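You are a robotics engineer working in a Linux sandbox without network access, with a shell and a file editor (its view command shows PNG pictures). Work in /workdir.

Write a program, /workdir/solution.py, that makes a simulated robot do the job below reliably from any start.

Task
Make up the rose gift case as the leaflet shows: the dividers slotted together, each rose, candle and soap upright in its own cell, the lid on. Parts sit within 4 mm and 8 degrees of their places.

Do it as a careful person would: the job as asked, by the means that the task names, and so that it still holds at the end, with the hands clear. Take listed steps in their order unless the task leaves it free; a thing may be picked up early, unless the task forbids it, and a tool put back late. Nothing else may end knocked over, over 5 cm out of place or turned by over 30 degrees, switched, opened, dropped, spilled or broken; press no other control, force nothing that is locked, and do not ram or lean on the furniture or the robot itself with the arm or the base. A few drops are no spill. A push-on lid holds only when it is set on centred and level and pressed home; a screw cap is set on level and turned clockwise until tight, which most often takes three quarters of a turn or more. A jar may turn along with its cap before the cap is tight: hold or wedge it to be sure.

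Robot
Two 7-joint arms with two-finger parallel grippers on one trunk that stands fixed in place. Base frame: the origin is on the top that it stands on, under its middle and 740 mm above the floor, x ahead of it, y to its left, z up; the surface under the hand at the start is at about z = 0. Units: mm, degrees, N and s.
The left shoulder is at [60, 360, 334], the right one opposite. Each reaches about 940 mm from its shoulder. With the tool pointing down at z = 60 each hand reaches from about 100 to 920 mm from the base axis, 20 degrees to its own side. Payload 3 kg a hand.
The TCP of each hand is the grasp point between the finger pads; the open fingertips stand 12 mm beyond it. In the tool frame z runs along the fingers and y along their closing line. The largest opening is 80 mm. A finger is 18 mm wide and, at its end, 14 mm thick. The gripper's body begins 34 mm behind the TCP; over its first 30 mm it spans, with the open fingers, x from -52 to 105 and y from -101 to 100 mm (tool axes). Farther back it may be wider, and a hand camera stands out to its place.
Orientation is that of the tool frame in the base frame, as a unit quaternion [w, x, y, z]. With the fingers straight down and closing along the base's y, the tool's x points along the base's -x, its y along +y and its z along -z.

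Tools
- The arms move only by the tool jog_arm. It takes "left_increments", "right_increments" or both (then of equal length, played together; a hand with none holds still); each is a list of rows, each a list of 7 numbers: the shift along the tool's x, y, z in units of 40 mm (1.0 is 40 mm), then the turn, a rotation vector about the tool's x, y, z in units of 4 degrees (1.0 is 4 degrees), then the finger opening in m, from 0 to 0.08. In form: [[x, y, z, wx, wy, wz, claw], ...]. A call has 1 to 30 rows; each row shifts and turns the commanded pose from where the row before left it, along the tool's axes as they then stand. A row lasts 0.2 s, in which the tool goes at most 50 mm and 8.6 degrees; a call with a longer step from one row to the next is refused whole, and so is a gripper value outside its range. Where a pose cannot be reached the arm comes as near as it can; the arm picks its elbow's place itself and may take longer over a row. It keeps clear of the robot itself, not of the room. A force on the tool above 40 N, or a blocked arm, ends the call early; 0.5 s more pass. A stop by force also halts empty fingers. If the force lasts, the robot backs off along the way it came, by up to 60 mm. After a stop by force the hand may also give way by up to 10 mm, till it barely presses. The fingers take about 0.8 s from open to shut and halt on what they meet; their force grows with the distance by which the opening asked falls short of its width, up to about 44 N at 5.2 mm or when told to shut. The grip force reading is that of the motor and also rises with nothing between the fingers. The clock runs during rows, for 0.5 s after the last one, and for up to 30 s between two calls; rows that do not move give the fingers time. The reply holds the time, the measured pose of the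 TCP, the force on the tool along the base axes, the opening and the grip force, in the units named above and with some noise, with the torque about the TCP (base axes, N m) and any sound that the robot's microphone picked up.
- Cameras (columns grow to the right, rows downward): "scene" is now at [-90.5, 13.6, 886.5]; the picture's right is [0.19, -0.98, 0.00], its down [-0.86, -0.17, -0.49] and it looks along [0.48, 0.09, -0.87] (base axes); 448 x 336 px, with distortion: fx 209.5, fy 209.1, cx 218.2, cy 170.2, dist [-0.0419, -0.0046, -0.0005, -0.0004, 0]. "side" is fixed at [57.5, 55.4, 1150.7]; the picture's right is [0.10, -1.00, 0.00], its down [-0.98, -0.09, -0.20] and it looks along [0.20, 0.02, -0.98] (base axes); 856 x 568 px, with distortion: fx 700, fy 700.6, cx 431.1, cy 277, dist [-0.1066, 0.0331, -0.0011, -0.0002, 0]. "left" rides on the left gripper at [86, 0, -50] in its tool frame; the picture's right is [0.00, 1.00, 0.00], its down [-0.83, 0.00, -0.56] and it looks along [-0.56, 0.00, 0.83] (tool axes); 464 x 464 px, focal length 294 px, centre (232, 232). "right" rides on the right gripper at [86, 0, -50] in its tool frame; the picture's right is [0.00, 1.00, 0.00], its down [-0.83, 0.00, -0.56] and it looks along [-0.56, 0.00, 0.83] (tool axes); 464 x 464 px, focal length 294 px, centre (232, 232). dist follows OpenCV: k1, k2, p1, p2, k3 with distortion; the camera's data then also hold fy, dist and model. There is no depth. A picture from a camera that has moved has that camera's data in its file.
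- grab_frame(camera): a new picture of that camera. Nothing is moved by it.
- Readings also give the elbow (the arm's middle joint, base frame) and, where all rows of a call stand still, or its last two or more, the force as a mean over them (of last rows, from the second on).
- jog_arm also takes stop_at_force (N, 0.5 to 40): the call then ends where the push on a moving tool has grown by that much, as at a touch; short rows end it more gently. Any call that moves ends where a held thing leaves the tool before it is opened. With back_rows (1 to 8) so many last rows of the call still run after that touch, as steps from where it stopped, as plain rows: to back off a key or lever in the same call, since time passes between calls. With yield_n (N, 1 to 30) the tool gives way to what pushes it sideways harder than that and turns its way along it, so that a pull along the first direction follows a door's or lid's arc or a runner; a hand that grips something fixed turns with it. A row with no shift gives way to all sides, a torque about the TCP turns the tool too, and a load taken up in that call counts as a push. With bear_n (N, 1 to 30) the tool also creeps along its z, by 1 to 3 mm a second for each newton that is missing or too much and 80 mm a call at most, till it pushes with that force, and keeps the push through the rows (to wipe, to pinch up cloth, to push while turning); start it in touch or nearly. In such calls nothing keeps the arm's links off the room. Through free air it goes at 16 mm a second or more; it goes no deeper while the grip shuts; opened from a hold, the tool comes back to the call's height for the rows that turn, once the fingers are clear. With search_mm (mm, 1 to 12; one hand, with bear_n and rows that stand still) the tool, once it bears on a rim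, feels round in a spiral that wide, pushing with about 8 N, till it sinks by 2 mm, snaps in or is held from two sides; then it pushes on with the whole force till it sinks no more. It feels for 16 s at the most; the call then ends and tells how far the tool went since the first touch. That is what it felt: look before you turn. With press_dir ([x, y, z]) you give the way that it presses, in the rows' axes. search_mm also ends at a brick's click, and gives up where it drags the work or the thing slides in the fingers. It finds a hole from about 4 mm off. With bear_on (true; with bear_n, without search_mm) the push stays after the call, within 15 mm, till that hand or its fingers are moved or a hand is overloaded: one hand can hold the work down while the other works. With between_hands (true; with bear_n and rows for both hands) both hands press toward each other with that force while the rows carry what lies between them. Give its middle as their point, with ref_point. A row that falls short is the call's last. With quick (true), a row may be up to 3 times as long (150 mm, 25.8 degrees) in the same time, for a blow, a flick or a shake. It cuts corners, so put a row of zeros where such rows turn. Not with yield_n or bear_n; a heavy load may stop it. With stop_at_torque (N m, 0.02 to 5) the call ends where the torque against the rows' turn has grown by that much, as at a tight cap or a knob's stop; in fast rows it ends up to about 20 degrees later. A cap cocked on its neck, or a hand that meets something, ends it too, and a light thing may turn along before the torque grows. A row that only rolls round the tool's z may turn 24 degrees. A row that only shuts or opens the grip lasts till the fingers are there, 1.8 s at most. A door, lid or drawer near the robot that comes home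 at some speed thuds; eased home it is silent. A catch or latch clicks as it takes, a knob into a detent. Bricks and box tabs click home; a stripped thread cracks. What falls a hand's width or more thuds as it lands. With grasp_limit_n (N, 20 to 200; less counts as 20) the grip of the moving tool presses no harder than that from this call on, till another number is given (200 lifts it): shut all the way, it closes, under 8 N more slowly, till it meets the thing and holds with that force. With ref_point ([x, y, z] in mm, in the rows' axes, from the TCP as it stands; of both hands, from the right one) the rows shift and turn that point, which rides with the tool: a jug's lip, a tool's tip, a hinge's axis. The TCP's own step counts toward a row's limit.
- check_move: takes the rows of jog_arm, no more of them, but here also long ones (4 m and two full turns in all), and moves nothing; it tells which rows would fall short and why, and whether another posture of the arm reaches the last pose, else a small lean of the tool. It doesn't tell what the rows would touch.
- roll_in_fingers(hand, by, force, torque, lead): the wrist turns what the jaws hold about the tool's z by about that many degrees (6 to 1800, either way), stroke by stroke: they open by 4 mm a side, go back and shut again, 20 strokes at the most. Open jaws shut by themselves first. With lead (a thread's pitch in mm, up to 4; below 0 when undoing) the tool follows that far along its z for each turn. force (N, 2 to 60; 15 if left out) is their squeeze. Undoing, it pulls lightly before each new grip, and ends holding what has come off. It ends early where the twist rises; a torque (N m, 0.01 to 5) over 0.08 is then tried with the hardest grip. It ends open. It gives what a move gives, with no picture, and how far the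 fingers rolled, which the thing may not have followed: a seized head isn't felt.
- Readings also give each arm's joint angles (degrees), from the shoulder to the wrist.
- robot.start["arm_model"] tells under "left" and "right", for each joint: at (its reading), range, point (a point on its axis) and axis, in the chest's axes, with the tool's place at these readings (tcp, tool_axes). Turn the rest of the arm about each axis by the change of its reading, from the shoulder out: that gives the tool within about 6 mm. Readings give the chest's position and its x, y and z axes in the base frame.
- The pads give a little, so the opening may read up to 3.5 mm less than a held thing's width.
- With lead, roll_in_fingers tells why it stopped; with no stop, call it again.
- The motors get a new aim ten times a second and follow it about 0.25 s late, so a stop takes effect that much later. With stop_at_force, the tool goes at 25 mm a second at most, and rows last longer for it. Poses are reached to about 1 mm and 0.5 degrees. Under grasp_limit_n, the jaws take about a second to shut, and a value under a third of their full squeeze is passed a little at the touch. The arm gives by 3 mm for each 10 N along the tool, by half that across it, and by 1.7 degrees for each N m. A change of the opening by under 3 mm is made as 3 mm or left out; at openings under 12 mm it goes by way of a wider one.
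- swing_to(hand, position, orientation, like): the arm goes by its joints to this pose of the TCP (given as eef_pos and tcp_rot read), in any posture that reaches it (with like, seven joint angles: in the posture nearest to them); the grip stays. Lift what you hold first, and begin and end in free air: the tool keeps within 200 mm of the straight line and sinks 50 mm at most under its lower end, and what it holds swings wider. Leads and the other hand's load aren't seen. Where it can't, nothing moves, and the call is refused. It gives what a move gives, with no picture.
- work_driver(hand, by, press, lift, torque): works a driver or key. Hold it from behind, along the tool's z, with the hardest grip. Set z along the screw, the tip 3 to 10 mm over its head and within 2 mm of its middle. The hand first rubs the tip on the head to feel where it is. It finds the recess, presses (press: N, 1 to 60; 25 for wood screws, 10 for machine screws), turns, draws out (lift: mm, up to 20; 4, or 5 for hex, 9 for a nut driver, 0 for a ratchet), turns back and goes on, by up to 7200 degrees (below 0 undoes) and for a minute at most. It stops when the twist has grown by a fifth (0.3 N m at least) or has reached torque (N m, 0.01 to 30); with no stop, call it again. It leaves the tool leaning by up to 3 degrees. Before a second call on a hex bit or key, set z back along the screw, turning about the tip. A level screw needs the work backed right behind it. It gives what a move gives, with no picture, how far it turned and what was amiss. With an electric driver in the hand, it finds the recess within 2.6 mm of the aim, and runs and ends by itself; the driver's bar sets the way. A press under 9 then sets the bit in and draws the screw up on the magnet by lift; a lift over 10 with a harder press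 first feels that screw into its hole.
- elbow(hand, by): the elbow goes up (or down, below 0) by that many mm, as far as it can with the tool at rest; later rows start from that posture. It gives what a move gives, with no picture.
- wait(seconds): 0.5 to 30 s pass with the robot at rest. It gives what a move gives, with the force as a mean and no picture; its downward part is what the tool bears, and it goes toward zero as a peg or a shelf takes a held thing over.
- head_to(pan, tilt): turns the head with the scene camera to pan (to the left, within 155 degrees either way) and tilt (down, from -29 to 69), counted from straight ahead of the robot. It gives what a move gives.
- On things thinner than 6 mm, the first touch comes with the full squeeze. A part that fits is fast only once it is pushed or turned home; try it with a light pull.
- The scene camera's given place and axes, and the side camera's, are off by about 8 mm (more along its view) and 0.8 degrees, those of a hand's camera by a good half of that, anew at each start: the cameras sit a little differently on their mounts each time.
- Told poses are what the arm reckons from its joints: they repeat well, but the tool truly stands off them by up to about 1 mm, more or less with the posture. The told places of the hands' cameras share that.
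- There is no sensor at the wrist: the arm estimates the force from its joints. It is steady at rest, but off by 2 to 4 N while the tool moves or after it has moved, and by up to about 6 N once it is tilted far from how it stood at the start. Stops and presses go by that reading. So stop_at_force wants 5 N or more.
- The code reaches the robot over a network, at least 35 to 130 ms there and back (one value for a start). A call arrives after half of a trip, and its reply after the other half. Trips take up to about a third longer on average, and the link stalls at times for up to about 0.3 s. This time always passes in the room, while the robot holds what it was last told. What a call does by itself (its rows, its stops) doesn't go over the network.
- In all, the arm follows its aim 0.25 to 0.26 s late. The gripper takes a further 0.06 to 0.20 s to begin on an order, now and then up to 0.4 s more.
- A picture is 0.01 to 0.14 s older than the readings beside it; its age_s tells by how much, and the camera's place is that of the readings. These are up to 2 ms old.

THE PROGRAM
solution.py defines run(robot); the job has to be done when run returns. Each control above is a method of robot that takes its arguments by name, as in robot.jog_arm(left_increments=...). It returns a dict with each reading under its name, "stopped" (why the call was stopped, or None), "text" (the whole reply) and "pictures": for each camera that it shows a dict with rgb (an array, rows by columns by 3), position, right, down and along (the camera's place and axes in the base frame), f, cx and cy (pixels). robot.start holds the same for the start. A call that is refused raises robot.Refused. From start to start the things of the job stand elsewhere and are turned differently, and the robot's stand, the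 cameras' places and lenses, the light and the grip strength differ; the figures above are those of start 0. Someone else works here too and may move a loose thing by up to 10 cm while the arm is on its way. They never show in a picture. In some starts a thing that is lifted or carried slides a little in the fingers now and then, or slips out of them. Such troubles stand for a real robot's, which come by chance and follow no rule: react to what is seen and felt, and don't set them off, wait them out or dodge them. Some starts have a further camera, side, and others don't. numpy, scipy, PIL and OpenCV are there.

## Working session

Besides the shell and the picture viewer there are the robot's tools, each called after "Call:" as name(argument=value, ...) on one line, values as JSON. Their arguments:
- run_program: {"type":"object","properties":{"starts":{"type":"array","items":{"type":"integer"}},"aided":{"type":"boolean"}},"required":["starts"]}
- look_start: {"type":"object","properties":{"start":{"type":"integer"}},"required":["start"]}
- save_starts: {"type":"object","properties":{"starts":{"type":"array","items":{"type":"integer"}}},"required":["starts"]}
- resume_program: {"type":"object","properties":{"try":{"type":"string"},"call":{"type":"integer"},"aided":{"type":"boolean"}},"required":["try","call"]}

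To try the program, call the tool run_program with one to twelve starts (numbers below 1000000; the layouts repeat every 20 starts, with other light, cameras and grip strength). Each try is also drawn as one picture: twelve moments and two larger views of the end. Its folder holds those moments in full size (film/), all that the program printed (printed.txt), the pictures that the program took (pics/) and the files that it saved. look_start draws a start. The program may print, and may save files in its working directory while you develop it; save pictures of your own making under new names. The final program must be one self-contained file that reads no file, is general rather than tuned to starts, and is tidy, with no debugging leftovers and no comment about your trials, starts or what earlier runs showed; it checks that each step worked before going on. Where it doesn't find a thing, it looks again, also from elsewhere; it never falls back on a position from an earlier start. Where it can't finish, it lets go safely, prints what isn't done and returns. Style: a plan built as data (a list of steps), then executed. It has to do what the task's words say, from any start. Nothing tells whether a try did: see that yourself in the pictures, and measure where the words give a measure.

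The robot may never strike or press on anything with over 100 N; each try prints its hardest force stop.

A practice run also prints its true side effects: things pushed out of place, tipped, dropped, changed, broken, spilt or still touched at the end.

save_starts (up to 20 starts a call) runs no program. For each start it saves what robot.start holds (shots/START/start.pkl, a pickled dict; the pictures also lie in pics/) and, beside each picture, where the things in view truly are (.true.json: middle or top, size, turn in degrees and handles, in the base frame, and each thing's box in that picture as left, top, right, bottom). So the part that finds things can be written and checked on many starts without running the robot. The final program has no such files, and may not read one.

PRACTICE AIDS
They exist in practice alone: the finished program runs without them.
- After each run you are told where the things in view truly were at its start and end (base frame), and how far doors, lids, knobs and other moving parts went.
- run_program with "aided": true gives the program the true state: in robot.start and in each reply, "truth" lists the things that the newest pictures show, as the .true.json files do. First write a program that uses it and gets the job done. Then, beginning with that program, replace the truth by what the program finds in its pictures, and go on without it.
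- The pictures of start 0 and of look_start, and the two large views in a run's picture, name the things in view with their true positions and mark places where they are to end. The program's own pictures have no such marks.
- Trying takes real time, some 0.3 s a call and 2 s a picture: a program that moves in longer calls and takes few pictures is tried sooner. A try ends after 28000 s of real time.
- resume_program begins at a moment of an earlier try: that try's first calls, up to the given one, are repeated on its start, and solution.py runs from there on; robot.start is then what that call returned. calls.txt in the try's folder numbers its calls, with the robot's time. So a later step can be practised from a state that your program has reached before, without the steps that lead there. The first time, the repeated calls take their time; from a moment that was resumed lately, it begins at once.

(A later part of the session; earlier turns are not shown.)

```bash
cd /workdir; cat src/b_motion.py
```

```text
# ---------------------------------------------------------------- moving an arm

ROW_SECONDS, ROW_SHIFT, ROW_TURN, ROWS_A_CALL = 0.2, 40.0, 4.0, 30
NO_POINTS, NO_BALLS, NO_BOXES = np.zeros((0, 3)), np.zeros((0, 4)), np.zeros((0, 2, 3))


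class Stopped(Trouble):
    """The robot ended a move early."""


class Touched(Stopped):
    """The robot ended a move at a force."""


class Lost(Stopped):
    """What the hand held has slipped out of it."""


@dataclass
class Option:
    """One way to do something: poses to pass in straight moves, and how good that is."""
    score: float
    way: list
    thing: object = None  # what is picked up there,
    hold: np.ndarray = None  # the tool's pose in that thing's frame,
    spin: float = 0.0  # and by how much the thing is turned on its place
    posture: np.ndarray = None


def best_first(options):
    return sorted(options, key=lambda option: -option.score)


class Clutter:
    """What an arm has to keep clear of: some points, and the sides of the box that it has to stay in."""

    def __init__(self, points, room):
        self.points, self.room = points, room
        self.tree = cKDTree(points)

    def gaps_to_room(self, points):
        return np.minimum(points - self.room[0], self.room[1] - points).min(-1)

    def gap_to_boxes(self, tool, boxes, enough=30.0):
        ends = carry(tool, box_corners(boxes))
        near = self.points[((self.points > ends.min(0) - enough) & (self.points < ends.max(0) + enough)).all(1)]
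        return box_gaps(boxes, carry(inverse(tool), near)).min(initial=min(enough, self.gaps_to_room(ends).min()))

    def let_through(self, options, opening, gap):
        """Those options that leave the hand a gap, the best first; more room counts in their favour."""
        boxes, passed = np.vstack([HAND_BOXES, finger_boxes(opening)]), []
        for option in options:
            room = min(self.gap_to_boxes(tool, boxes) for tool in option.way)
            if room >= gap:
                passed.append(replace(option, score=option.score + 2 * min(room, 10)))
        return best_first(passed)

    def gaps_to_balls(self, middles, radii):
        gaps = np.minimum(self.gaps_to_room(middles), self.tree.query(middles, distance_upper_bound=130)[0])
        return (gaps - radii).min(-1)


class Arm:
    """One arm with its hand: what it last read, where it is told to be, and how it gets elsewhere."""

    def __init__(self, robot, name):
        self.robot, self.name = robot, name
        self.chain = Chain(robot.start['arm_model'][name], robot.start['chest position'])
        self.side = np.sign(self.chain.shoulder[1])
        self.neighbour = NO_BALLS  # the other arm, where it rests
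        self.load = NO_BOXES
        self.lens, self.cast = np.zeros(6), np.zeros(2)
        self.random = np.random.default_rng(0)
        self.read(robot.start)
        self.aim, self.opening = self.tool, min(self.width, 80.0)

    def read(self, reply):
        w, x, y, z = reply[self.name + '_tcp_rot']
        self.tool = pose(reply[self.name + '_eef_pos'], Rotation.from_quat([x, y, z, w]).as_matrix())
        self.posture = np.array(reply[self.name + '_joint angles'], float)
        self.width = reply[self.name + '_width']
        self.force = np.array(reply[self.name + '_force'], float)

    def take_in(self, reply):
        """Reads the reply to a move, and raises if the move was cut short."""
        self.read(reply)
        why = reply['stopped']
        if why:
            self.aim = self.tool
            kind = Lost if 'left the' in why else Touched if 'force' in why or 'touch' in why else Stopped
            raise kind(f'the {self.name} arm {why}')

    def look(self):
        """A picture from the hand's camera, once the arm has come to rest."""
        self.read(self.robot.wait(seconds=0.5))
        return View(self.robot.grab_frame(camera=self.name)['pictures'][self.name], self)

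    def boxes(self, opening=None):
        return np.vstack([HAND_BOXES, finger_boxes(self.width if opening is None else opening), self.load])

    def body(self):
        """The whole arm as balls, for the other one to keep clear of."""
        links = as_balls(self.chain.balls(*self.chain.frames(self.posture))[0], BALL_RADIUS)
        hand = [(0, -65, -75), (0, 0, -75), (0, 65, -75), (75, 0, -75), (0, -30, -20), (0, 30, -20)]
        return np.vstack([links, as_balls(carry(self.tool, hand), 55)])

    # ---- clearance

    def own_gaps(self, postures, clutter):
        """For each posture, the least gap of the links from anything and of the hand from the robot."""
        rots, origins = self.chain.frames(postures)
        middles = self.chain.balls(rots, origins)
        inner, outer, moving = BALL_LINK <= 2, BALL_LINK >= 5, BALL_LINK >= 2
        gaps = (norm(middles[:, inner, None] - middles[:, None, outer])
                - BALL_RADIUS[inner, None] - BALL_RADIUS[outer]).min((1, 2))
        foreign = np.vstack([self.neighbour, MAST])
        gaps = np.minimum(gaps, (norm(middles[:, moving, None] - foreign[:, :3])
                                 - BALL_RADIUS[moving, None] - foreign[:, 3]).min((1, 2)) - 10)
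        gaps = np.minimum(gaps, clutter.gaps_to_balls(middles[:, moving], BALL_RADIUS[moving]) - 5)
        foreign = np.vstack([foreign, COLUMNS])
        around = np.concatenate([middles[:, inner], np.tile(foreign[:, :3], (len(middles), 1, 1))], 1)
        local = np.einsum('nbi,nij->nbj', around - origins[:, -1:], rots[:, -1])
        hand = box_gaps(np.vstack([HAND_BOXES[1:], finger_boxes(80)[[0, 3]], self.load]), local)
        gaps = np.minimum(gaps, (hand - np.r_[BALL_RADIUS[inner], foreign[:, 3]]).min(1))
        forearm = np.einsum('nbi,nij->nbj', middles[:, BALL_LINK == 5] - origins[:, -1:], rots[:, -1])
        return np.minimum(gaps, (box_gaps(HAND_BOXES[2:4], forearm) - BALL_RADIUS[BALL_LINK == 5]).min(1) + 15)

    def ease(self, postures, clutter):
        """How comfortable each posture is, by its gaps and by the room left in the joints; under 0 is unfit."""
        gaps, room = self.own_gaps(postures, clutter), self.chain.room_in_joints(postures)
        return np.minimum(np.minimum(gaps, 45), 3 * (room - 2))

    def is_clear(self, postures, clutter, margin):
        """Whether a way keeps a margin; near its ends it need not be wider than it is there."""
        own = self.own_gaps(postures, clutter)
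        if own.min() < min(10, own[0] - 2, own[-1] - 2):
            return False
        rots, origins = self.chain.frames(postures)
        boxes = self.boxes()
        gaps = np.array([clutter.gap_to_boxes(pose(origin, rot), boxes)
                         for origin, rot in zip(origins[:, -1], rots[:, -1])])
        return gaps.min() >= min(margin, gaps[0] - 2, gaps[-1] - 2)

    # ---- straight moves

    def rows(self, goals, speed, turn_speed=38.0):
        """Rows of jog_arm from the present aim through some poses, slowing down at the last."""
        rows, at = [], self.aim
        for goal in goals:
            distance, angle = difference(at, goal)
            count = int(np.ceil(max(distance / speed, angle / turn_speed) / ROW_SECONDS + 1e-6))
            shares = list(np.arange(1, count + 1) / count)
            if goal is goals[-1] and max(distance / 10, angle / 3) > count:
                shares.insert(-1, 1 - 0.2 / count)
            origin = at
            for share in shares:
                to = between(origin, goal, share)
                step = inverse(at) @ to
                rows.append([*step[:3, 3] / ROW_SHIFT, *rotation_vector(step[:3, :3]) / ROW_TURN,
                             self.opening / 1000])
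                at = to
        return [[float(value) for value in row] for row in rows]

    def jog(self, rows, **options):
        for first in range(0, len(rows), ROWS_A_CALL):
            reply = self.robot.jog_arm(**{self.name + '_increments': rows[first:first + ROWS_A_CALL]}, **options)
            self.take_in(reply)

    def move(self, *goals, speed=120.0, **options):
        """Takes the tool through some poses in straight lines."""
        self.jog(self.rows(goals, speed), **options)
        distance, angle = difference(self.tool, goals[-1])
        self.aim = goals[-1]
        if distance > 6 or angle > 3:
            self.aim = self.tool
            raise Trouble(f'the {self.name} arm fell short by {distance:.0f} mm and {angle:.0f} degrees')

    def settle(self, goal, within=0.45):
        """Corrects the aim until the tool stands at a pose as exactly as it will."""
        for _ in range(3):
            distance, angle = difference(self.tool, goal)
            if distance < within and angle < within / 2:
                break
            self.move(goal @ inverse(self.tool) @ self.aim, speed=40.0)

    def feel(self, by, force, speed=20.0):
        """Shifts the tool until it touches something; returns how much of the way was left."""
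        goal = shifted(self.tool, by)
        try:
            self.move(shifted(self.aim, by), speed=speed, stop_at_force=force)
        except Touched:
            return (goal[:3, 3] - self.tool[:3, 3]) @ unit(by)
        return 0.0

    def can_move(self, *goals):
        rows = self.rows(goals, speed=2000.0, turn_speed=400.0)
        reply = self.robot.check_move(**{self.name + '_increments': rows})
        return 'fall short' not in reply['text']

    def grip(self, opening, **options):
        self.opening = float(np.clip(opening, 0, 80))
        self.jog([[0.0] * 6 + [self.opening / 1000]] * 2, **options)

    def trace(self, posture, goals):
        """The postures that straight moves through some poses would pass, or None."""
        tools, at = [], self.chain.tool(posture)
        for goal in goals:
            distance, angle = difference(at, goal)
            count = int(max(distance / 25, angle / 8)) + 1
            tools += [between(at, goal, (k + 1) / count) for k in range(count)]
            at = goal
        return self.chain.follow(posture, tools)

    # ---- swings

    def joint_line(self, start, end):
        return np.linspace(start, end, int(np.abs(end - start).max() / 4) + 2)

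    def route(self, goal, clutter, margin):
        """Postures to pass on the way to a posture, or None."""
        start = self.posture

        def clear(*stops):
            line = np.vstack([self.joint_line(a, b) for a, b in zip(stops, stops[1:])])
            return self.is_clear(line, clutter, margin)

        if clear(start, goal):
            return [goal]
        lifted = []
        for posture in (start, goal):
            way = self.trace(posture, [shifted(self.chain.tool(posture), 90 * UP)])
            lifted.append(posture if way is None else way[-1])
        if clear(start, *lifted, goal):
            return lifted + [goal]
        for spread in np.repeat([10, 20, 35, 50], 25):
            via = (lifted[0] + lifted[1]) / 2 + self.random.normal(0, spread, 7)
            via = np.clip(via, self.chain.low + 10, self.chain.high - 10)
            if self.own_gaps(via, clutter)[0] > 25 and self.chain.tool(via)[2, 3] > 120:
                for stops in ([via], [lifted[0], via, lifted[1]]):
                    if clear(start, *stops, goal):
                        return stops + [goal]
        return None

    def swing(self, stops):
        """Goes through some postures, in pieces short enough to leave the robot no other way to choose.

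        Returns whether the robot took them all."""
        for stop in stops:
            line = self.joint_line(self.posture, stop)
            points = self.chain.frames(line)[1][:, -1]
            first = 0
            while first < len(line) - 1 and np.abs(line[-1] - line[first]).max() > 1:
                last = first + 1
                while last < len(line) - 1 and last - first < 40 and self.is_direct(points[first:last + 2]):
                    last += 1
                while not self.swing_once(line[last]):
                    last = (first + last) // 2
                    if last == first:
                        return False
                first = last
        return True

    @staticmethod
    def is_direct(points):
        chord = np.linspace(points[0], points[-1], len(points))
        return norm(points - chord).max() < 130 and points[:, 2].min() > chord[:, 2].min() - 25

    def swing_once(self, posture):
        goal = self.chain.tool(posture)
        x, y, z, w = Rotation.from_matrix(goal[:3, :3]).as_quat()
        try:
            reply = self.robot.swing_to(hand=self.name, position=goal[:3, 3].tolist(), like=posture.tolist(),
                                        orientation=[float(w), float(x), float(y), float(z)])
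        except self.robot.Refused:
            LOG('  ## from', self.posture.round(), self.tool[:3, 3].round(), 'to', posture.round(), goal[:3, 3].round())
            return False
        self.take_in(reply)
        self.aim = self.tool
        return True

    # ---- getting somewhere

    def stances(self, way, clutter):
        """Postures at the first of some poses from which straight moves get through the rest.

        Returns pairs of a score and a posture, the best first."""
        postures = self.chain.postures(way[-1])
        if not len(postures):
            return []
        ease = self.ease(postures, clutter)
        change = np.abs(postures - self.posture) @ [1, 1, 1, 1, 1, 1, 0.4]
        scores = np.where(ease > 0, ease - 0.03 * change - 0.04 * np.abs(postures[:, [2, 4]]).sum(1), -np.inf)
        found, tried = [], []
        for k in np.argsort(-scores):
            if len(tried) == 4 or not np.isfinite(scores[k]):
                break
            if any(np.abs(postures[k] - other).max() < 25 for other in tried):
                continue
            tried.append(postures[k])
            back = self.trace(postures[k], way[::-1])
            least = -1 if back is None else self.ease(back, clutter).min()
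            if least > 0:
                found.append((scores[k] + min(least - ease[k], 0) - max(20 - least, 0), back[-1]))
        return sorted(found, key=lambda pair: -pair[0])

    def glides(self, posture, way, clutter, margin):
        """Clear routes in straight moves from a posture to a way and through it: their ease and their stops."""
        here, goal = self.chain.tool(posture), way[0]
        heights = max(here[2, 3], goal[2, 3]) + np.array([0, 30, 70])
        leads = [[]] + [[shifted(end, (z - end[2, 3]) * UP) for end in (here, goal)] for z in heights]
        leads.append([self.clear_of_shoulder(between(here, goal, 0.5), heights[1])])
        present = self.ease(posture[None], clutter)[0]
        for lead in leads:
            there = self.trace(posture, lead + [goal])
            rest = None if there is None else self.trace(there[-1], way)
            if rest is not None and self.is_clear(np.vstack([posture, there]), clutter, margin):
                on_the_way, at_the_end = self.ease(there, clutter).min(), self.ease(rest, clutter).min()
                yield at_the_end if on_the_way > present - 3 else min(on_the_way, at_the_end), lead

    def clear_of_shoulder(self, tool, z):
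        """A pose moved to a height, and outward to where the arm is not folded."""
        outward = (tool[:3, 3] - self.chain.shoulder) * (1, 1, 0)
        return shifted(tool, unit(outward) * max(380 - norm(outward), 0) + (z - tool[2, 3]) * UP)

    def glide(self, way, clutter, margin, least):
        """Goes to the first pose of a way in straight moves, if that leaves the arm fit for the rest."""
        for ease, lead in self.glides(self.posture, way, clutter, margin):
            if ease >= least and self.can_move(*lead, *way):
                self.move(*lead, way[0], speed=130 if len(self.load) else 200)
                return True
        return False

    def reach(self, way, clutter, margin=15.0):
        """Goes to the first of some poses, in a posture from which the rest can follow in straight moves.

        Returns whether it found a way there."""
        for unfold in (True, False):
            distance, angle = difference(self.aim, way[0])
            if len(self.load) or distance < 250 and angle < 50:
                if self.glide(way, clutter, margin, least=5 if len(self.load) else 18):
                    return True
            for _, posture in self.stances(way, clutter):
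                stops = self.route(posture, clutter, margin)
                if stops and self.swing(stops) and (len(way) == 1 or self.can_move(*way)):
                    return True
            if self.glide(way, clutter, margin, least=1):
                return True
            if not (unfold and self.glide([self.clear_of_shoulder(self.aim, self.aim[2, 3] + 60)], clutter, 5, -10)):
                return False

    def reach_any(self, options, clutter):
        """Goes to the start of the first option that it finds a way to, and returns that option."""
        for option in options:
            if self.reach(option.way, clutter):
                return option
        raise Trouble(f'the {self.name} arm finds no way')

    def swerve(self, tool):
        """By how much a pose has the camera face away from straight out."""
        return wrap(bearing(-tool[:3, 0]) - bearing(tool[:3, 3] - self.chain.shoulder))

    def rank(self, options, clutter, count=5):
        """The first few of some options that the arm can follow, scored anew, with the postures to begin in."""
        ranked = []
        for option in options:
            stances = self.stances(option.way, clutter)
            if stances:
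                ranked.append(replace(option, score=option.score + stances[0][0], posture=stances[0][1]))
            if len(ranked) == count:
                break
        return best_first(ranked)

    def rank_onward(self, posture, options, clutter, count=4):
        """As `rank`, but favouring what straight moves from a posture lead to."""
        ranked = []
        for option in self.rank(options, clutter, count):
            ease = next(self.glides(posture, option.way, clutter, 10), (-1,))[0]
            ranked.append(replace(option, score=option.score + (ease if ease > 5 else -40)))
        return best_first(ranked)

    def go_look(self, eye, target, clutter, swerve):
        """A picture of a place from some point, with the hand turned about `swerve` from straight out; or None."""
        ahead = bearing(np.subtract(target, self.chain.shoulder)) + swerve
        options = [Option(-0.2 * abs(off) - 0.05 * abs(wrap(ahead + off - bearing(-self.tool[:3, 0]))),
                          [facing(eye, target, ahead + off)]) for off in range(-180, 180, 30)]
        for option in self.rank(clutter.let_through(options, self.width, 18), clutter, count=3):
            if self.reach(option.way, clutter):
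                return self.look()
        return None
```

```bash
cd /workdir; sed -n 95,150p runs/023_start16/log.txt | cut -c1-260
```

```text
  state 3 call 926 
  ## 927 swing l 1319.6 [426.5 259.8 159.3] [ 27  13 -18 130  16  80   8] 0 F [ 2.  -0.8  0.3] w 61.0  
  ## 928 swing l 1322.3 [543.7 503.5 236.9] [ 16   7 -35 124  11  63  54] 0 F [2.2 1.1 0. ] w 61.0  
  pic 7 attempt/find/look_around/pair_over
  ## 931 swing l 1325.7 [368.6 543.  215.2] [-20  14 -14 122   5 100  30] 0 F [5.  1.  0.3] w 61.0  
  ## 932 swing l 1327.9 [538.5 594.7 216.4] [-30  21  -3 106  20  82   4] 0 F [ 2.8 -1.2  0.7] w 61.0  
  pic 8 attempt/find/look_around/pair_over
found [('red rose', 508.0, 499.0, 19.0, 74)]
  ## 935 swing l 1334.3 [532.1 506.4 124.2] [-36  16  16 131   4  45 -72] 0 F [1.5 0.2 0.1] w 61.0  
  pic 9 attempt/find/look_closely/pair_over
  ## 938 swing l 1340.1 [532.5 506.7 124.1] [-23  16   7 130 -13  45  78] 0 F [2.2 0.  0.6] w 61.0  
  pic 10 attempt/find/look_closely/pair_over
close rating 1.08
closely [508.9 499.7  17.6] 75.68 [1.  0.  0.2]
choose 48 [('l', 94), ('l', 49), ('l', 86)]
hold left red rose [508.9 499.7  17.6] [ 0.  0. 28.] 120.0 -90.32 [ -23.4   22.5    7.5  128.1   -9.9   45.1 -187.6]
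  ## 941 jog_a l 1345.1 [532.5 506.8 124. ] [-23  16   7 130 -13  45  78] 2 F [2.1 0.1 0.7] w 53.3  
  ## 942 swing l 1349.7 [529.8 502.3  96.9] [-23  20   8 129 -11  45 -80] 0 F [1.4 1.9 0.1] w 53.3  
  ## 943 swing l 1353.0 [527.1 499.7  79. ] [ -24   22    9  128  -11   45 -187] 0 F [1.2 0.8 0.1] w 53.3  
  pic 11 attempt/clear_up/set_aside/take
round (array([-0.7, -0.4, -0.6]), np.float64(0.8039853898059226), np.float32(0.9995467))
  ## 947 jog_a l 1357.5 [535.6 532.8  65.7] [ -86   86   70   94  -31   95 -207] 13 F [2.3 0.8 1.7] w 53.3 stopped in row 11 (left hand): the force on the tool passed its limit at 40 N (the readings are from after the stop); the commanded pose is now the measu
TROUBLE the left arm stopped in row 11 (left hand): the force on the tool passed its limit at 40 N (the readings are from after the stop); the commanded pose is now the measured one 
  ## 948 jog_a l 1359.5 [535.8 533.2 130.4] [ -88   82   75   96  -27   98 -204] 7 F [ 3.7 -0.2  1.2] w 53.3  
===== red rose at (-1, -1)
  state 4 call 948 
  ## 949 swing l 1364.3 [245.9 279.8 341.6] [-75 -51  66 143  27 139 -68] 0 F [ 3.3  0.8 -0.3] w 53.3  
  ## 950 swing l 1367.1 [539.4 570.  194.2] [-33  22   2 109  19  79   4] 0 F [ 2.1 -0.1 -0.2] w 53.3  
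  pic 12 <lambda>/look_around/pair_over
  ## 954 jog_a l 1370.7 [539.3 478.9 214.9] [-19   6   3 128   6  58  57] 7 F [ 1.4  0.3 -0.2] w 53.3  
  pic 13 <lambda>/look_around/pair_over
===== red rose at (-1, -1)
  state 5 call 956 
  ## 958 jog_a l 1375.4 [535.8 503.  234.2] [-20   4   2 126   6  61  57] 2 F [ 1.3 -0.4 -0.4] w 53.3  
  pic 14 attempt/find/look_around/pair_over
  ## 961 swing l 1379.3 [547.2 568.1 220.7] [-29  20   3 107   9  80 -16] 0 F [ 2.8 -1.3 -0.2] w 53.3  
  pic 15 attempt/find/look_around/pair_over
found [('red rose', 508.0, 499.0, 18.0, 74)]
  ## 964 swing l 1384.5 [532.4 507.2 124.3] [-35  16  16 131   4  45 -72] 0 F [ 1.9  1.3 -0.9] w 53.3  
  pic 16 attempt/find/look_closely/pair_over
  ## 967 swing l 1390.2 [532.1 506.7 124.1] [-25  16   9 130 -14  46  78] 0 F [ 0.8  1.  -0.1] w 53.3  
  pic 17 attempt/find/look_closely/pair_over
close rating 1.07
closely [507.9 499.7  16.6] 83.46 [ 1.  -0.   0.1]
choose 41 [('l', 25), ('l', 32), ('l', 32)]
hold left red rose [507.9 499.7  16.6] [ 0.  0. 28.] 115.0 -90.05 [ -23.1   24.1    7.7  125.7  -10.8   48.8 -187.6]
  ## 970 jog_a l 1395.3 [532.1 506.8 124.1] [-25  16   9 130 -14  46  78] 2 F [0.8 1.2 0. ] w 53.3  
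  ## 971 swing l 1400.0 [530.5 502.8  95.8] [-25  21  10 128 -13  48 -80] 0 F [2.3 0.2 0.1] w 53.3  
  ## 972 swing l 1403.3 [528.2 500.   76.8] [ -26   24   10  126  -12   49 -187] 0 F [ 2.   1.  -1.8] w 53.3  
  pic 18 attempt/clear_up/set_aside/take
round (array([ 0.3, -0.1,  0.9]), np.float64(0.8274486098797373), np.float32(0.98483366))
  ## 976 jog_a l 1407.2 [535.  527.   58.8] [ -78   68   57   98  -18   85 -209] 13 F [ 3.3  0.3 -0.9] w 53.3 stopped in row 9 (left hand): the force on the tool passed its limit at 40 N (the readings are from after the stop); the commanded pose is now the mea
TROUBLE the left arm stopped in row 9 (left hand): the force on the tool passed its limit at 40 N (the readings are from after the stop); the commanded pose is now the measured one 
  ## 977 jog_a l 1409.2 [534.6 527.  129.5] [ -86   72   70  100  -23   92 -200] 7 F [ 4.9 -1.1 -0.5] w 53.3  
===== red rose at (-1, -1)
  state 6 call 977 
```

```bash
cd /workdir; cat src/z_dev.py; sed -n 120,273p src/a_geom.py; grep -n "^ *947\|^947\|^ *946\|^ *976" runs/023_start16/calls.txt | cut -c1-600; ls runs/023_start16 runs/023_start16/film
```

```text
import pickle, time, traceback, base64, zlib
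np.set_printoptions(linewidth=250, suppress=True, precision=1)
_LOG = open('log.txt', 'w'); _DATA = []; _STATES = []; _STATE = dict(n=0, truth=None, t=0, call=0)
def LOG(*a):
    print(*[round(float(x), 2) if isinstance(x, (float, np.floating)) else x for x in a], file=_LOG, flush=True)
def SNAP(arm, tag):
    _STATE['tag'] = tag; return arm.look()
class Spy:
    def __init__(s, r): s._r = r; s.start = r.start; s.Refused = r.Refused
    def __getattr__(s, n):
        f = getattr(s._r, n)
        def g(**k):
            try: o = f(**k)
            except Exception as e:
                LOG('  ##', n, 'REFUSED', e); raise
            _STATE['call'] += 1
            h = k.get('hand') or ('left' if 'left_increments' in k else 'right')
            if o.get('truth'): _STATE['truth'] = o['truth']
            if n == 'check_move':
                if 'short' in o['text']: LOG('  ##', n, o['text'][:150])
            elif n not in ('grab_frame', 'wait'):
                LOG('  ##', _STATE['call'], n[:5], h[0], o['time_s'], np.array(o[h + '_eef_pos']), np.round(o[h + '_joint angles']).astype(int), len(k.get(h + '_increments', [])), 'F', np.array(o[h + '_force']), 'w', o[h + '_width'], o['stopped'] or '', o['text'][o['text'].find('sound'):][:60] if 'sound' in o['text'] else '')
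            return o
        return g
def _plain(t): return (t.kind, t.frame.copy(), t.step and (t.step.kind, t.step.cell), t.fallen)
_look = Arm.look
def look(self):
    _STATE['truth'] = None
    v = _look(self); tag = _STATE.pop('tag', None) or '/'.join(f.name for f in traceback.extract_stack()[-7:-1] if f.name not in ('run', 'views_of', 'go_look', '<listcomp>', 'tries', 'work', 'attempt_'))
    job = _STATE['job']; v.number = len(_DATA)
    _DATA.append(dict(tag=tag, hand=self.name, pic=v.picture, tool=v.tool, width=v.width, lens=self.lens.copy(), cast=self.cast.copy(), truth=_STATE['truth'],
                      things=[_plain(t) for t in job.scene.things], held=job.held and (job.held.kind, job.hold.copy())))
    LOG('  pic', v.number, tag)
    return v
Arm.look = look
_vinit = View.__init__
def vinit(self, picture, arm): self.picture = picture; _vinit(self, picture, arm)
View.__init__ = vinit
_ARM = ('neighbour', 'load', 'lens', 'cast', 'aim', 'opening', 'tool', 'posture', 'width')
def _dump(job):
    s = job.scene
    return dict(call=_STATE['call'], pic=len(_DATA), things=[_plain(t) for t in s.things], room=s.room.copy(), mat=s.mat.astype('f2'), wood=s.wood.astype('f2'),
                arms=[{k: np.copy(getattr(a, k)) for k in _ARM} for a in job.arms], arm=job.arms.index(job.arm), last_seen=dict(s.last_seen), done=[(t.kind, t.cell) for t in job.done], dropped=set(job.doubted), failures=job.failures,
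                held=job.held and _plain(job.held), hold=job.hold, start={k: v for k, v in job.robot.start.items() if k not in ('pictures', 'truth', 'text')})
def _restore(job, d):
    s = job.scene; mk = lambda t: Thing(t[0], t[1], t[2] and Step(*t[2]), *t[3:])
    s.things = [mk(t) for t in d['things']]; s.room = d['room']; s.mat = d['mat'].astype('f4'); s.wood = d['wood'].astype('f4')
    for a, e in zip(job.arms, d['arms']):
        for k in _ARM: setattr(a, k, e[k] if e[k].ndim else float(e[k]))
    job.arm = job.arms[d['arm']]; s.last_seen = d.get('last_seen', {}); job.done = {Step(*t) for t in d['done']} if 'done' in d else {t.step for t in s.things if t.step}; job.doubted = d.get('dropped', set()); job.failures = d.get('failures', 0); job.held = d['held'] and mk(d['held']); job.hold = d['hold']
def MARK(job, tag=''):
    _STATES.append(_dump(job)); LOG('  state', len(_STATES) - 1, 'call', _STATE['call'], tag)
_attempt = Job.attempt
def attempt_(self, step): MARK(self); return _attempt(self, step)
Job.attempt = attempt_
RESUME = None
_jinit = Job.__init__
def jinit(self, robot):
    _STATE['job'] = self
    if RESUME:
        d = pickle.loads(zlib.decompress(base64.b64decode(RESUME))); robot.start = d['start']; _STATE['call'] = d['call']
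    _jinit(self, robot)
    if RESUME: _restore(self, d); self.prepare = lambda: None
Job.__init__ = jinit
MAIN = run
def run(robot):
    t0 = time.process_time(); spy = Spy(robot)
    try: MAIN(spy)
    except BaseException:
        LOG(traceback.format_exc()); print(traceback.format_exc()[-600:])
    finally:
        LOG('cpu', time.process_time() - t0)
        for d in _DATA:
            p = dict(d['pic']); p['rgb'] = cv2.imencode('.png', np.asarray(p['rgb']))[1]; d['pic'] = p
        pickle.dump(dict(data=_DATA, states=_STATES, start={k: v for k, v in spy.start.items() if k != 'pictures'}), open('data.pkl', 'wb'))
def line_points(start, end, spacing):
    return np.linspace(start, end, int(np.ceil(norm(np.subtract(end, start)) / spacing)) + 1)


def corners(half, z=0.0):
    """The corners of a level rectangle, counter-clockwise."""
    return np.array([(half[0] * i, half[1] * j, z) for i, j in ((1, -1), (1, 1), (-1, 1), (-1, -1))], float)


def ring_points(half, z, spacing):
    ends = corners(half, z)
    return np.vstack([line_points(ends[k - 1], ends[k], spacing)[1:] for k in range(4)])


def sheet_points(half, z, spacing):
    xs, ys = (line_points([-h], [h], spacing)[:, 0] for h in half)
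    return np.array([(x, y, z) for x in xs for y in ys])


def as_balls(points, radius=0.0):
    points = np.atleast_2d(points)
    return np.c_[points, np.broadcast_to(radius, len(points))]


def box_gaps(boxes, points):
    """The distance of each point from the nearest of some boxes, given by their opposite corners."""
    excess = np.abs(points[..., None, :] - boxes.mean(1)) - (boxes[:, 1] - boxes[:, 0]) / 2
    return (norm(np.maximum(excess, 0)) + np.minimum(excess.max(-1), 0)).min(-1)


def boxes_around(points, size=60.0):
    """Boxes of at most about that size that together hold some points."""
    cells = np.unique((points - points.min(0)) // size, axis=0, return_inverse=True)[1].ravel()
    return np.array([(points[cells == k].min(0), points[cells == k].max(0)) for k in range(cells.max() + 1)])


def box_corners(boxes):
    picks = np.array(list(product((0, 1), repeat=3)))
    return np.asarray(boxes)[:, picks, np.arange(3)].reshape(-1, 3)


# ---------------------------------------------------------------- the shape of the robot

LINKS = [(0, 0, 0), (0, 0, -90), (0, 316, 90), (82.5, 0, 90), (-82.5, 384, -90), (0, 0, 90), (88, 0, 90)]
WRIST_TO_TCP = 207.0
LINK_BALLS = [  # link (0 is the foot, seen from the shoulder), middle in that link, radius
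    (0, 0, 0, -314, 72), (0, 0, 0, -260, 63), (0, 0, 0, -205, 57), (0, -75, 0, -285, 75),
    (1, 0, -75, 0, 58), (1, 0, -30, 0, 60), (1, 0, -35, -65, 60), (1, 0, -10, -120, 58), (1, 0, 0, -165, 56),
    (2, 0, 0, 30, 60), (2, 0, 0, 75, 58), (2, 0, -65, 35, 60), (2, 0, -120, 10, 58), (2, 0, -170, 0, 56),
    (3, 0, 0, -100, 57), (3, 25, 20, -55, 55), (3, 82, 62, 0, 53), (3, 82, 20, 0, 53),
    (4, 0, 0, 20, 53), (4, 0, 0, 62, 53), (4, -45, 45, 25, 55), (4, -82, 95, 0, 57),
    (5, 0, 0, -225, 56), (5, 0, 35, -180, 48), (5, 0, 70, -130, 38), (5, 0, 85, -75, 40),
    (5, 0, 82, 0, 50), (5, 0, 35, 0, 48),
    (6, 0, 0, 10, 48), (6, 45, 10, 0, 48), (6, 88, 38, 0, 46), (6, 88, -10, 0, 46),
    (7, 0, 0, 75, 46),
]
BALL_LINK = np.array([ball[0] for ball in LINK_BALLS])
BALL_MIDDLE = np.array([ball[1:4] for ball in LINK_BALLS], float)
BALL_RADIUS = np.array([ball[4] for ball in LINK_BALLS], float)
HAND_BOXES = np.array([  # body, camera and back plate, by opposite corners in the tool frame
    ((-24, -98, -50), (24, 98, -34)), ((-30, -102, -60), (30, 102, -42)), ((-33, -103, -135), (33, 103, -60)),
    ((33, -20, -105), (115, 20, -52)), ((-52, -25, -90), (-33, 25, -46))], float)
FINGERTIP = 12.0
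MAST = as_balls(line_points((0, 0, 0), (-90, 0, 900), 60), 70)
COLUMNS = np.vstack([as_balls(line_points((60, y, 70), (60, y, 330), 45), 98) for y in (-360, 360)])  # barred to hands


def finger_boxes(opening):
    half = opening / 2
    one = np.array([((-9, half, -8), (9, half + 14, FINGERTIP)), ((-11, half + 3, -20), (11, half + 19, -8)),
                    ((-11, half + 8, -34), (11, half + 26, -20))], float)
    return np.vstack([one, np.sort(one * [1, -1, 1], axis=1)])


class Chain:
    """The kinematics of one arm. A posture is its seven joint readings."""

    def __init__(self, model, chest):
        self.sign = np.sign(model['axis'][0][2])
        self.shoulder = np.add(chest, model['point'][0])
        self.low, self.high = np.array(model['range'], float).T

    def frames(self, postures):
        """Axes and origins of the foot, the seven links and the tool."""
        s = self.sign
        angles = np.atleast_2d(postures) * [s, 1, s, -1, s, -1, s] + [0, 0, 0, 0, 0, 180, 180]
        rots = [np.tile(np.eye(3), (len(angles), 1, 1))]
        origins = [np.tile(self.shoulder, (len(angles), 1))]
        for (across, along, twist), angle in zip(LINKS, angles.T):
            origins.append(origins[-1] + rots[-1] @ (turn(0, twist) @ [across, 0, along]))
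            rots.append(rots[-1] @ turn(0, twist) @ turn(2, angle))
        origins.append(origins[-1] + WRIST_TO_TCP * rots[-1][:, :, 2])
        return np.stack(rots + rots[-1:], 1), np.stack(origins, 1)

    def tool(self, posture):
        rots, origins = self.frames(posture)
        return pose(origins[0, -1], rots[0, -1])

    def balls(self, rots, origins):
        return origins[:, BALL_LINK] + np.einsum('nbij,bj->nbi', rots[:, BALL_LINK], BALL_MIDDLE)

    def room_in_joints(self, postures):
        return np.minimum(postures - self.low, self.high - postures).min(-1)

    def postures(self, tool, step=5.0):
        """All postures that reach a pose, with the last joint taken in steps."""
        s = self.sign
        last = np.arange(self.low[6] + 3, self.high[6] - 2, step)
        rot6 = tool[:3, :3] @ turn(2, -s * last - 180) @ turn(0, -90)
        wrist = tool[:3, 3] - WRIST_TO_TCP * tool[:3, 2] - LINKS[6][0] * rot6[:, :, 0]
        back6 = np.einsum('nji,nj->ni', rot6, self.shoulder - wrist)
        bend, upper, fore = LINKS[3][0], LINKS[2][1], LINKS[4][1]
        a, b = np.hypot(bend, upper), np.hypot(bend, fore)
        cosine = (a * a + b * b - norm(back6) ** 2) / (2 * a * b)
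        q4 = np.degrees(np.arccos(np.clip(cosine, -1, 1)) - np.pi
                        - np.arctan2(bend, upper) - np.arctan2(bend, fore))
        back4 = turn(2, -q4) @ np.array([-bend, -upper, 0]) - [-bend, fore, 0]
        sine = back6[:, 2] / back4[:, 0]
        valid = (np.abs(cosine) < 1) & (np.abs(sine) < 1)
        first = np.degrees(np.arcsin(np.clip(sine, -1, 1)))
        found = []
        for q5, side in product((first, 180 - first), (1, -1)):
            q6 = np.degrees(np.arctan2(back4[:, 1], back4[:, 0] * np.cos(np.radians(q5)))
                            - np.arctan2(back6[:, 1], back6[:, 0]))
            forearm = turn(0, 90) @ turn(2, q4) @ turn(0, -90) @ turn(2, q5) @ turn(0, 90) @ turn(2, q6)
            rot3 = rot6 @ forearm.transpose(0, 2, 1)
            q1 = np.degrees(np.arctan2(side * rot3[:, 1, 2], side * rot3[:, 0, 2]))
            q2 = np.degrees(side * np.arccos(np.clip(rot3[:, 2, 2], -1, 1)))
            q3 = np.degrees(np.arctan2(side * rot3[:, 2, 1], -side * rot3[:, 2, 0]))
            found.append(np.stack([s * q1, q2, s * q3, -q4, s * wrap(q5), wrap(110 - q6) + 70, last], 1)[valid])
        found = np.vstack(found)
        return found[self.room_in_joints(found) > 2]

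    def follow(self, posture, tools):
        """The postures along a list of nearby poses, each by the least change; None if one is out of reach."""
        signs = np.array([self.sign, 1, self.sign, -1, self.sign, -1, self.sign])
        posture, result = np.array(posture, float), []
        for tool in tools:
            for _ in range(8):
                rots, origins = (each[0] for each in self.frames(posture))
                error = np.r_[(tool[:3, 3] - origins[-1]) / 300,
                              cv2.Rodrigues(tool[:3, :3] @ rots[-1].T)[0].ravel()]
                if norm(error) < 2e-3:
                    break
                axes = rots[1:8, :, 2] * signs[:, None]
                jacobian = np.c_[np.cross(axes, origins[-1] - origins[1:8]) / 300, axes].T
                room = np.minimum(posture - self.low, self.high - posture)
                weighted = jacobian * np.clip(room / 15, 0.02, 1)
                change = weighted.T @ np.linalg.solve(weighted @ jacobian.T + 1e-4 * np.eye(6), error)
                posture = np.clip(posture + np.degrees(change), self.low + 1, self.high - 1)
            else:
                return None
            result.append(posture)
        return np.array(result)
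946:946 1354.5 s grab_frame
947:947 1357.5 s jog_arm
976:976 1407.2 s jog_arm
runs/023_start16:
calls.txt
data.pkl
film
film.png
log.txt
pics
printed.txt
solution.py

runs/023_start16/film:
00_0s.png
01_48s.png
02_101s.png
03_169s.png
04_267s.png
05_413s.png
06_642s.png
07_795s.png
08_981s.png
09_1206s.png
10_1491s.png
11_1823s.png
```

```bash
cd /workdir; grep -h "passed its limit" runs/*/log.txt | grep "##" | cut -c1-140 | head -50; for r in runs/*/log.txt; do c=$(grep "##" $r | grep -c "passed its limit"); [ $c -gt 0 ] && echo $r $c; done
```

```text
  ## 947 jog_a l 1357.5 [535.6 532.8  65.7] [ -86   86   70   94  -31   95 -207] 13 F [2.3 0.8 1.7] w 53.3 stopped in row 11 (left hand): th
  ## 976 jog_a l 1407.2 [535.  527.   58.8] [ -78   68   57   98  -18   85 -209] 13 F [ 3.3  0.3 -0.9] w 53.3 stopped in row 9 (left hand): 
  ## 1006 jog_a l 1455.4 [535.9 540.4  68.4] [ -82   77   63   94  -20   91 -207] 13 F [ 3.7 -0.9  1. ] w 53.3 stopped in row 10 (left hand)
  ## 1037 jog_a l 1510.3 [534.1 524.   57.9] [ -85   74   63  102  -23   81 -209] 16 F [ 3.1 -0.6  1.2] w 53.3 stopped in row 10 (left hand)
  ## 1065 jog_a l 1560.0 [533.1 534.6  66.3] [ -86   78   65   98  -24   87 -207] 13 F [ 2.4 -0.6  2.7] w 53.3 stopped in row 10 (left hand)
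  ## 1095 jog_a l 1610.8 [532.5 529.3  60.7] [ -84   73   62  100  -21   83 -209] 13 F [ 4.  -0.8  0.7] w 53.3 stopped in row 10 (left hand)
  ## 1124 jog_a l 1661.0 [538.6 536.9  64.7] [ -83   83   68   92  -30   96 -209] 13 F [ 4.2 -0.5 -0.2] w 53.3 stopped in row 11 (left hand)
  ## 1152 jog_a l 1711.4 [532.7 533.5  64.4] [ -86   78   65   98  -23   86 -208] 14 F [ 4.2 -1.1  0.9] w 53.3 stopped in row 11 (left hand)
  ## 1181 jog_a l 1758.7 [537.7 523.   58. ] [ -80   72   61   98  -23   86 -209] 16 F [ 3.  -1.  -1.8] w 53.3 stopped in row 9 (left hand):
  ## 1213 jog_a l 1814.4 [534.1 538.1  63.3] [ -86   78   65   99  -24   86 -209] 14 F [ 3.2 -1.9  1.4] w 53.3 stopped in row 10 (left hand)
runs/023_start16/log.txt 10
```

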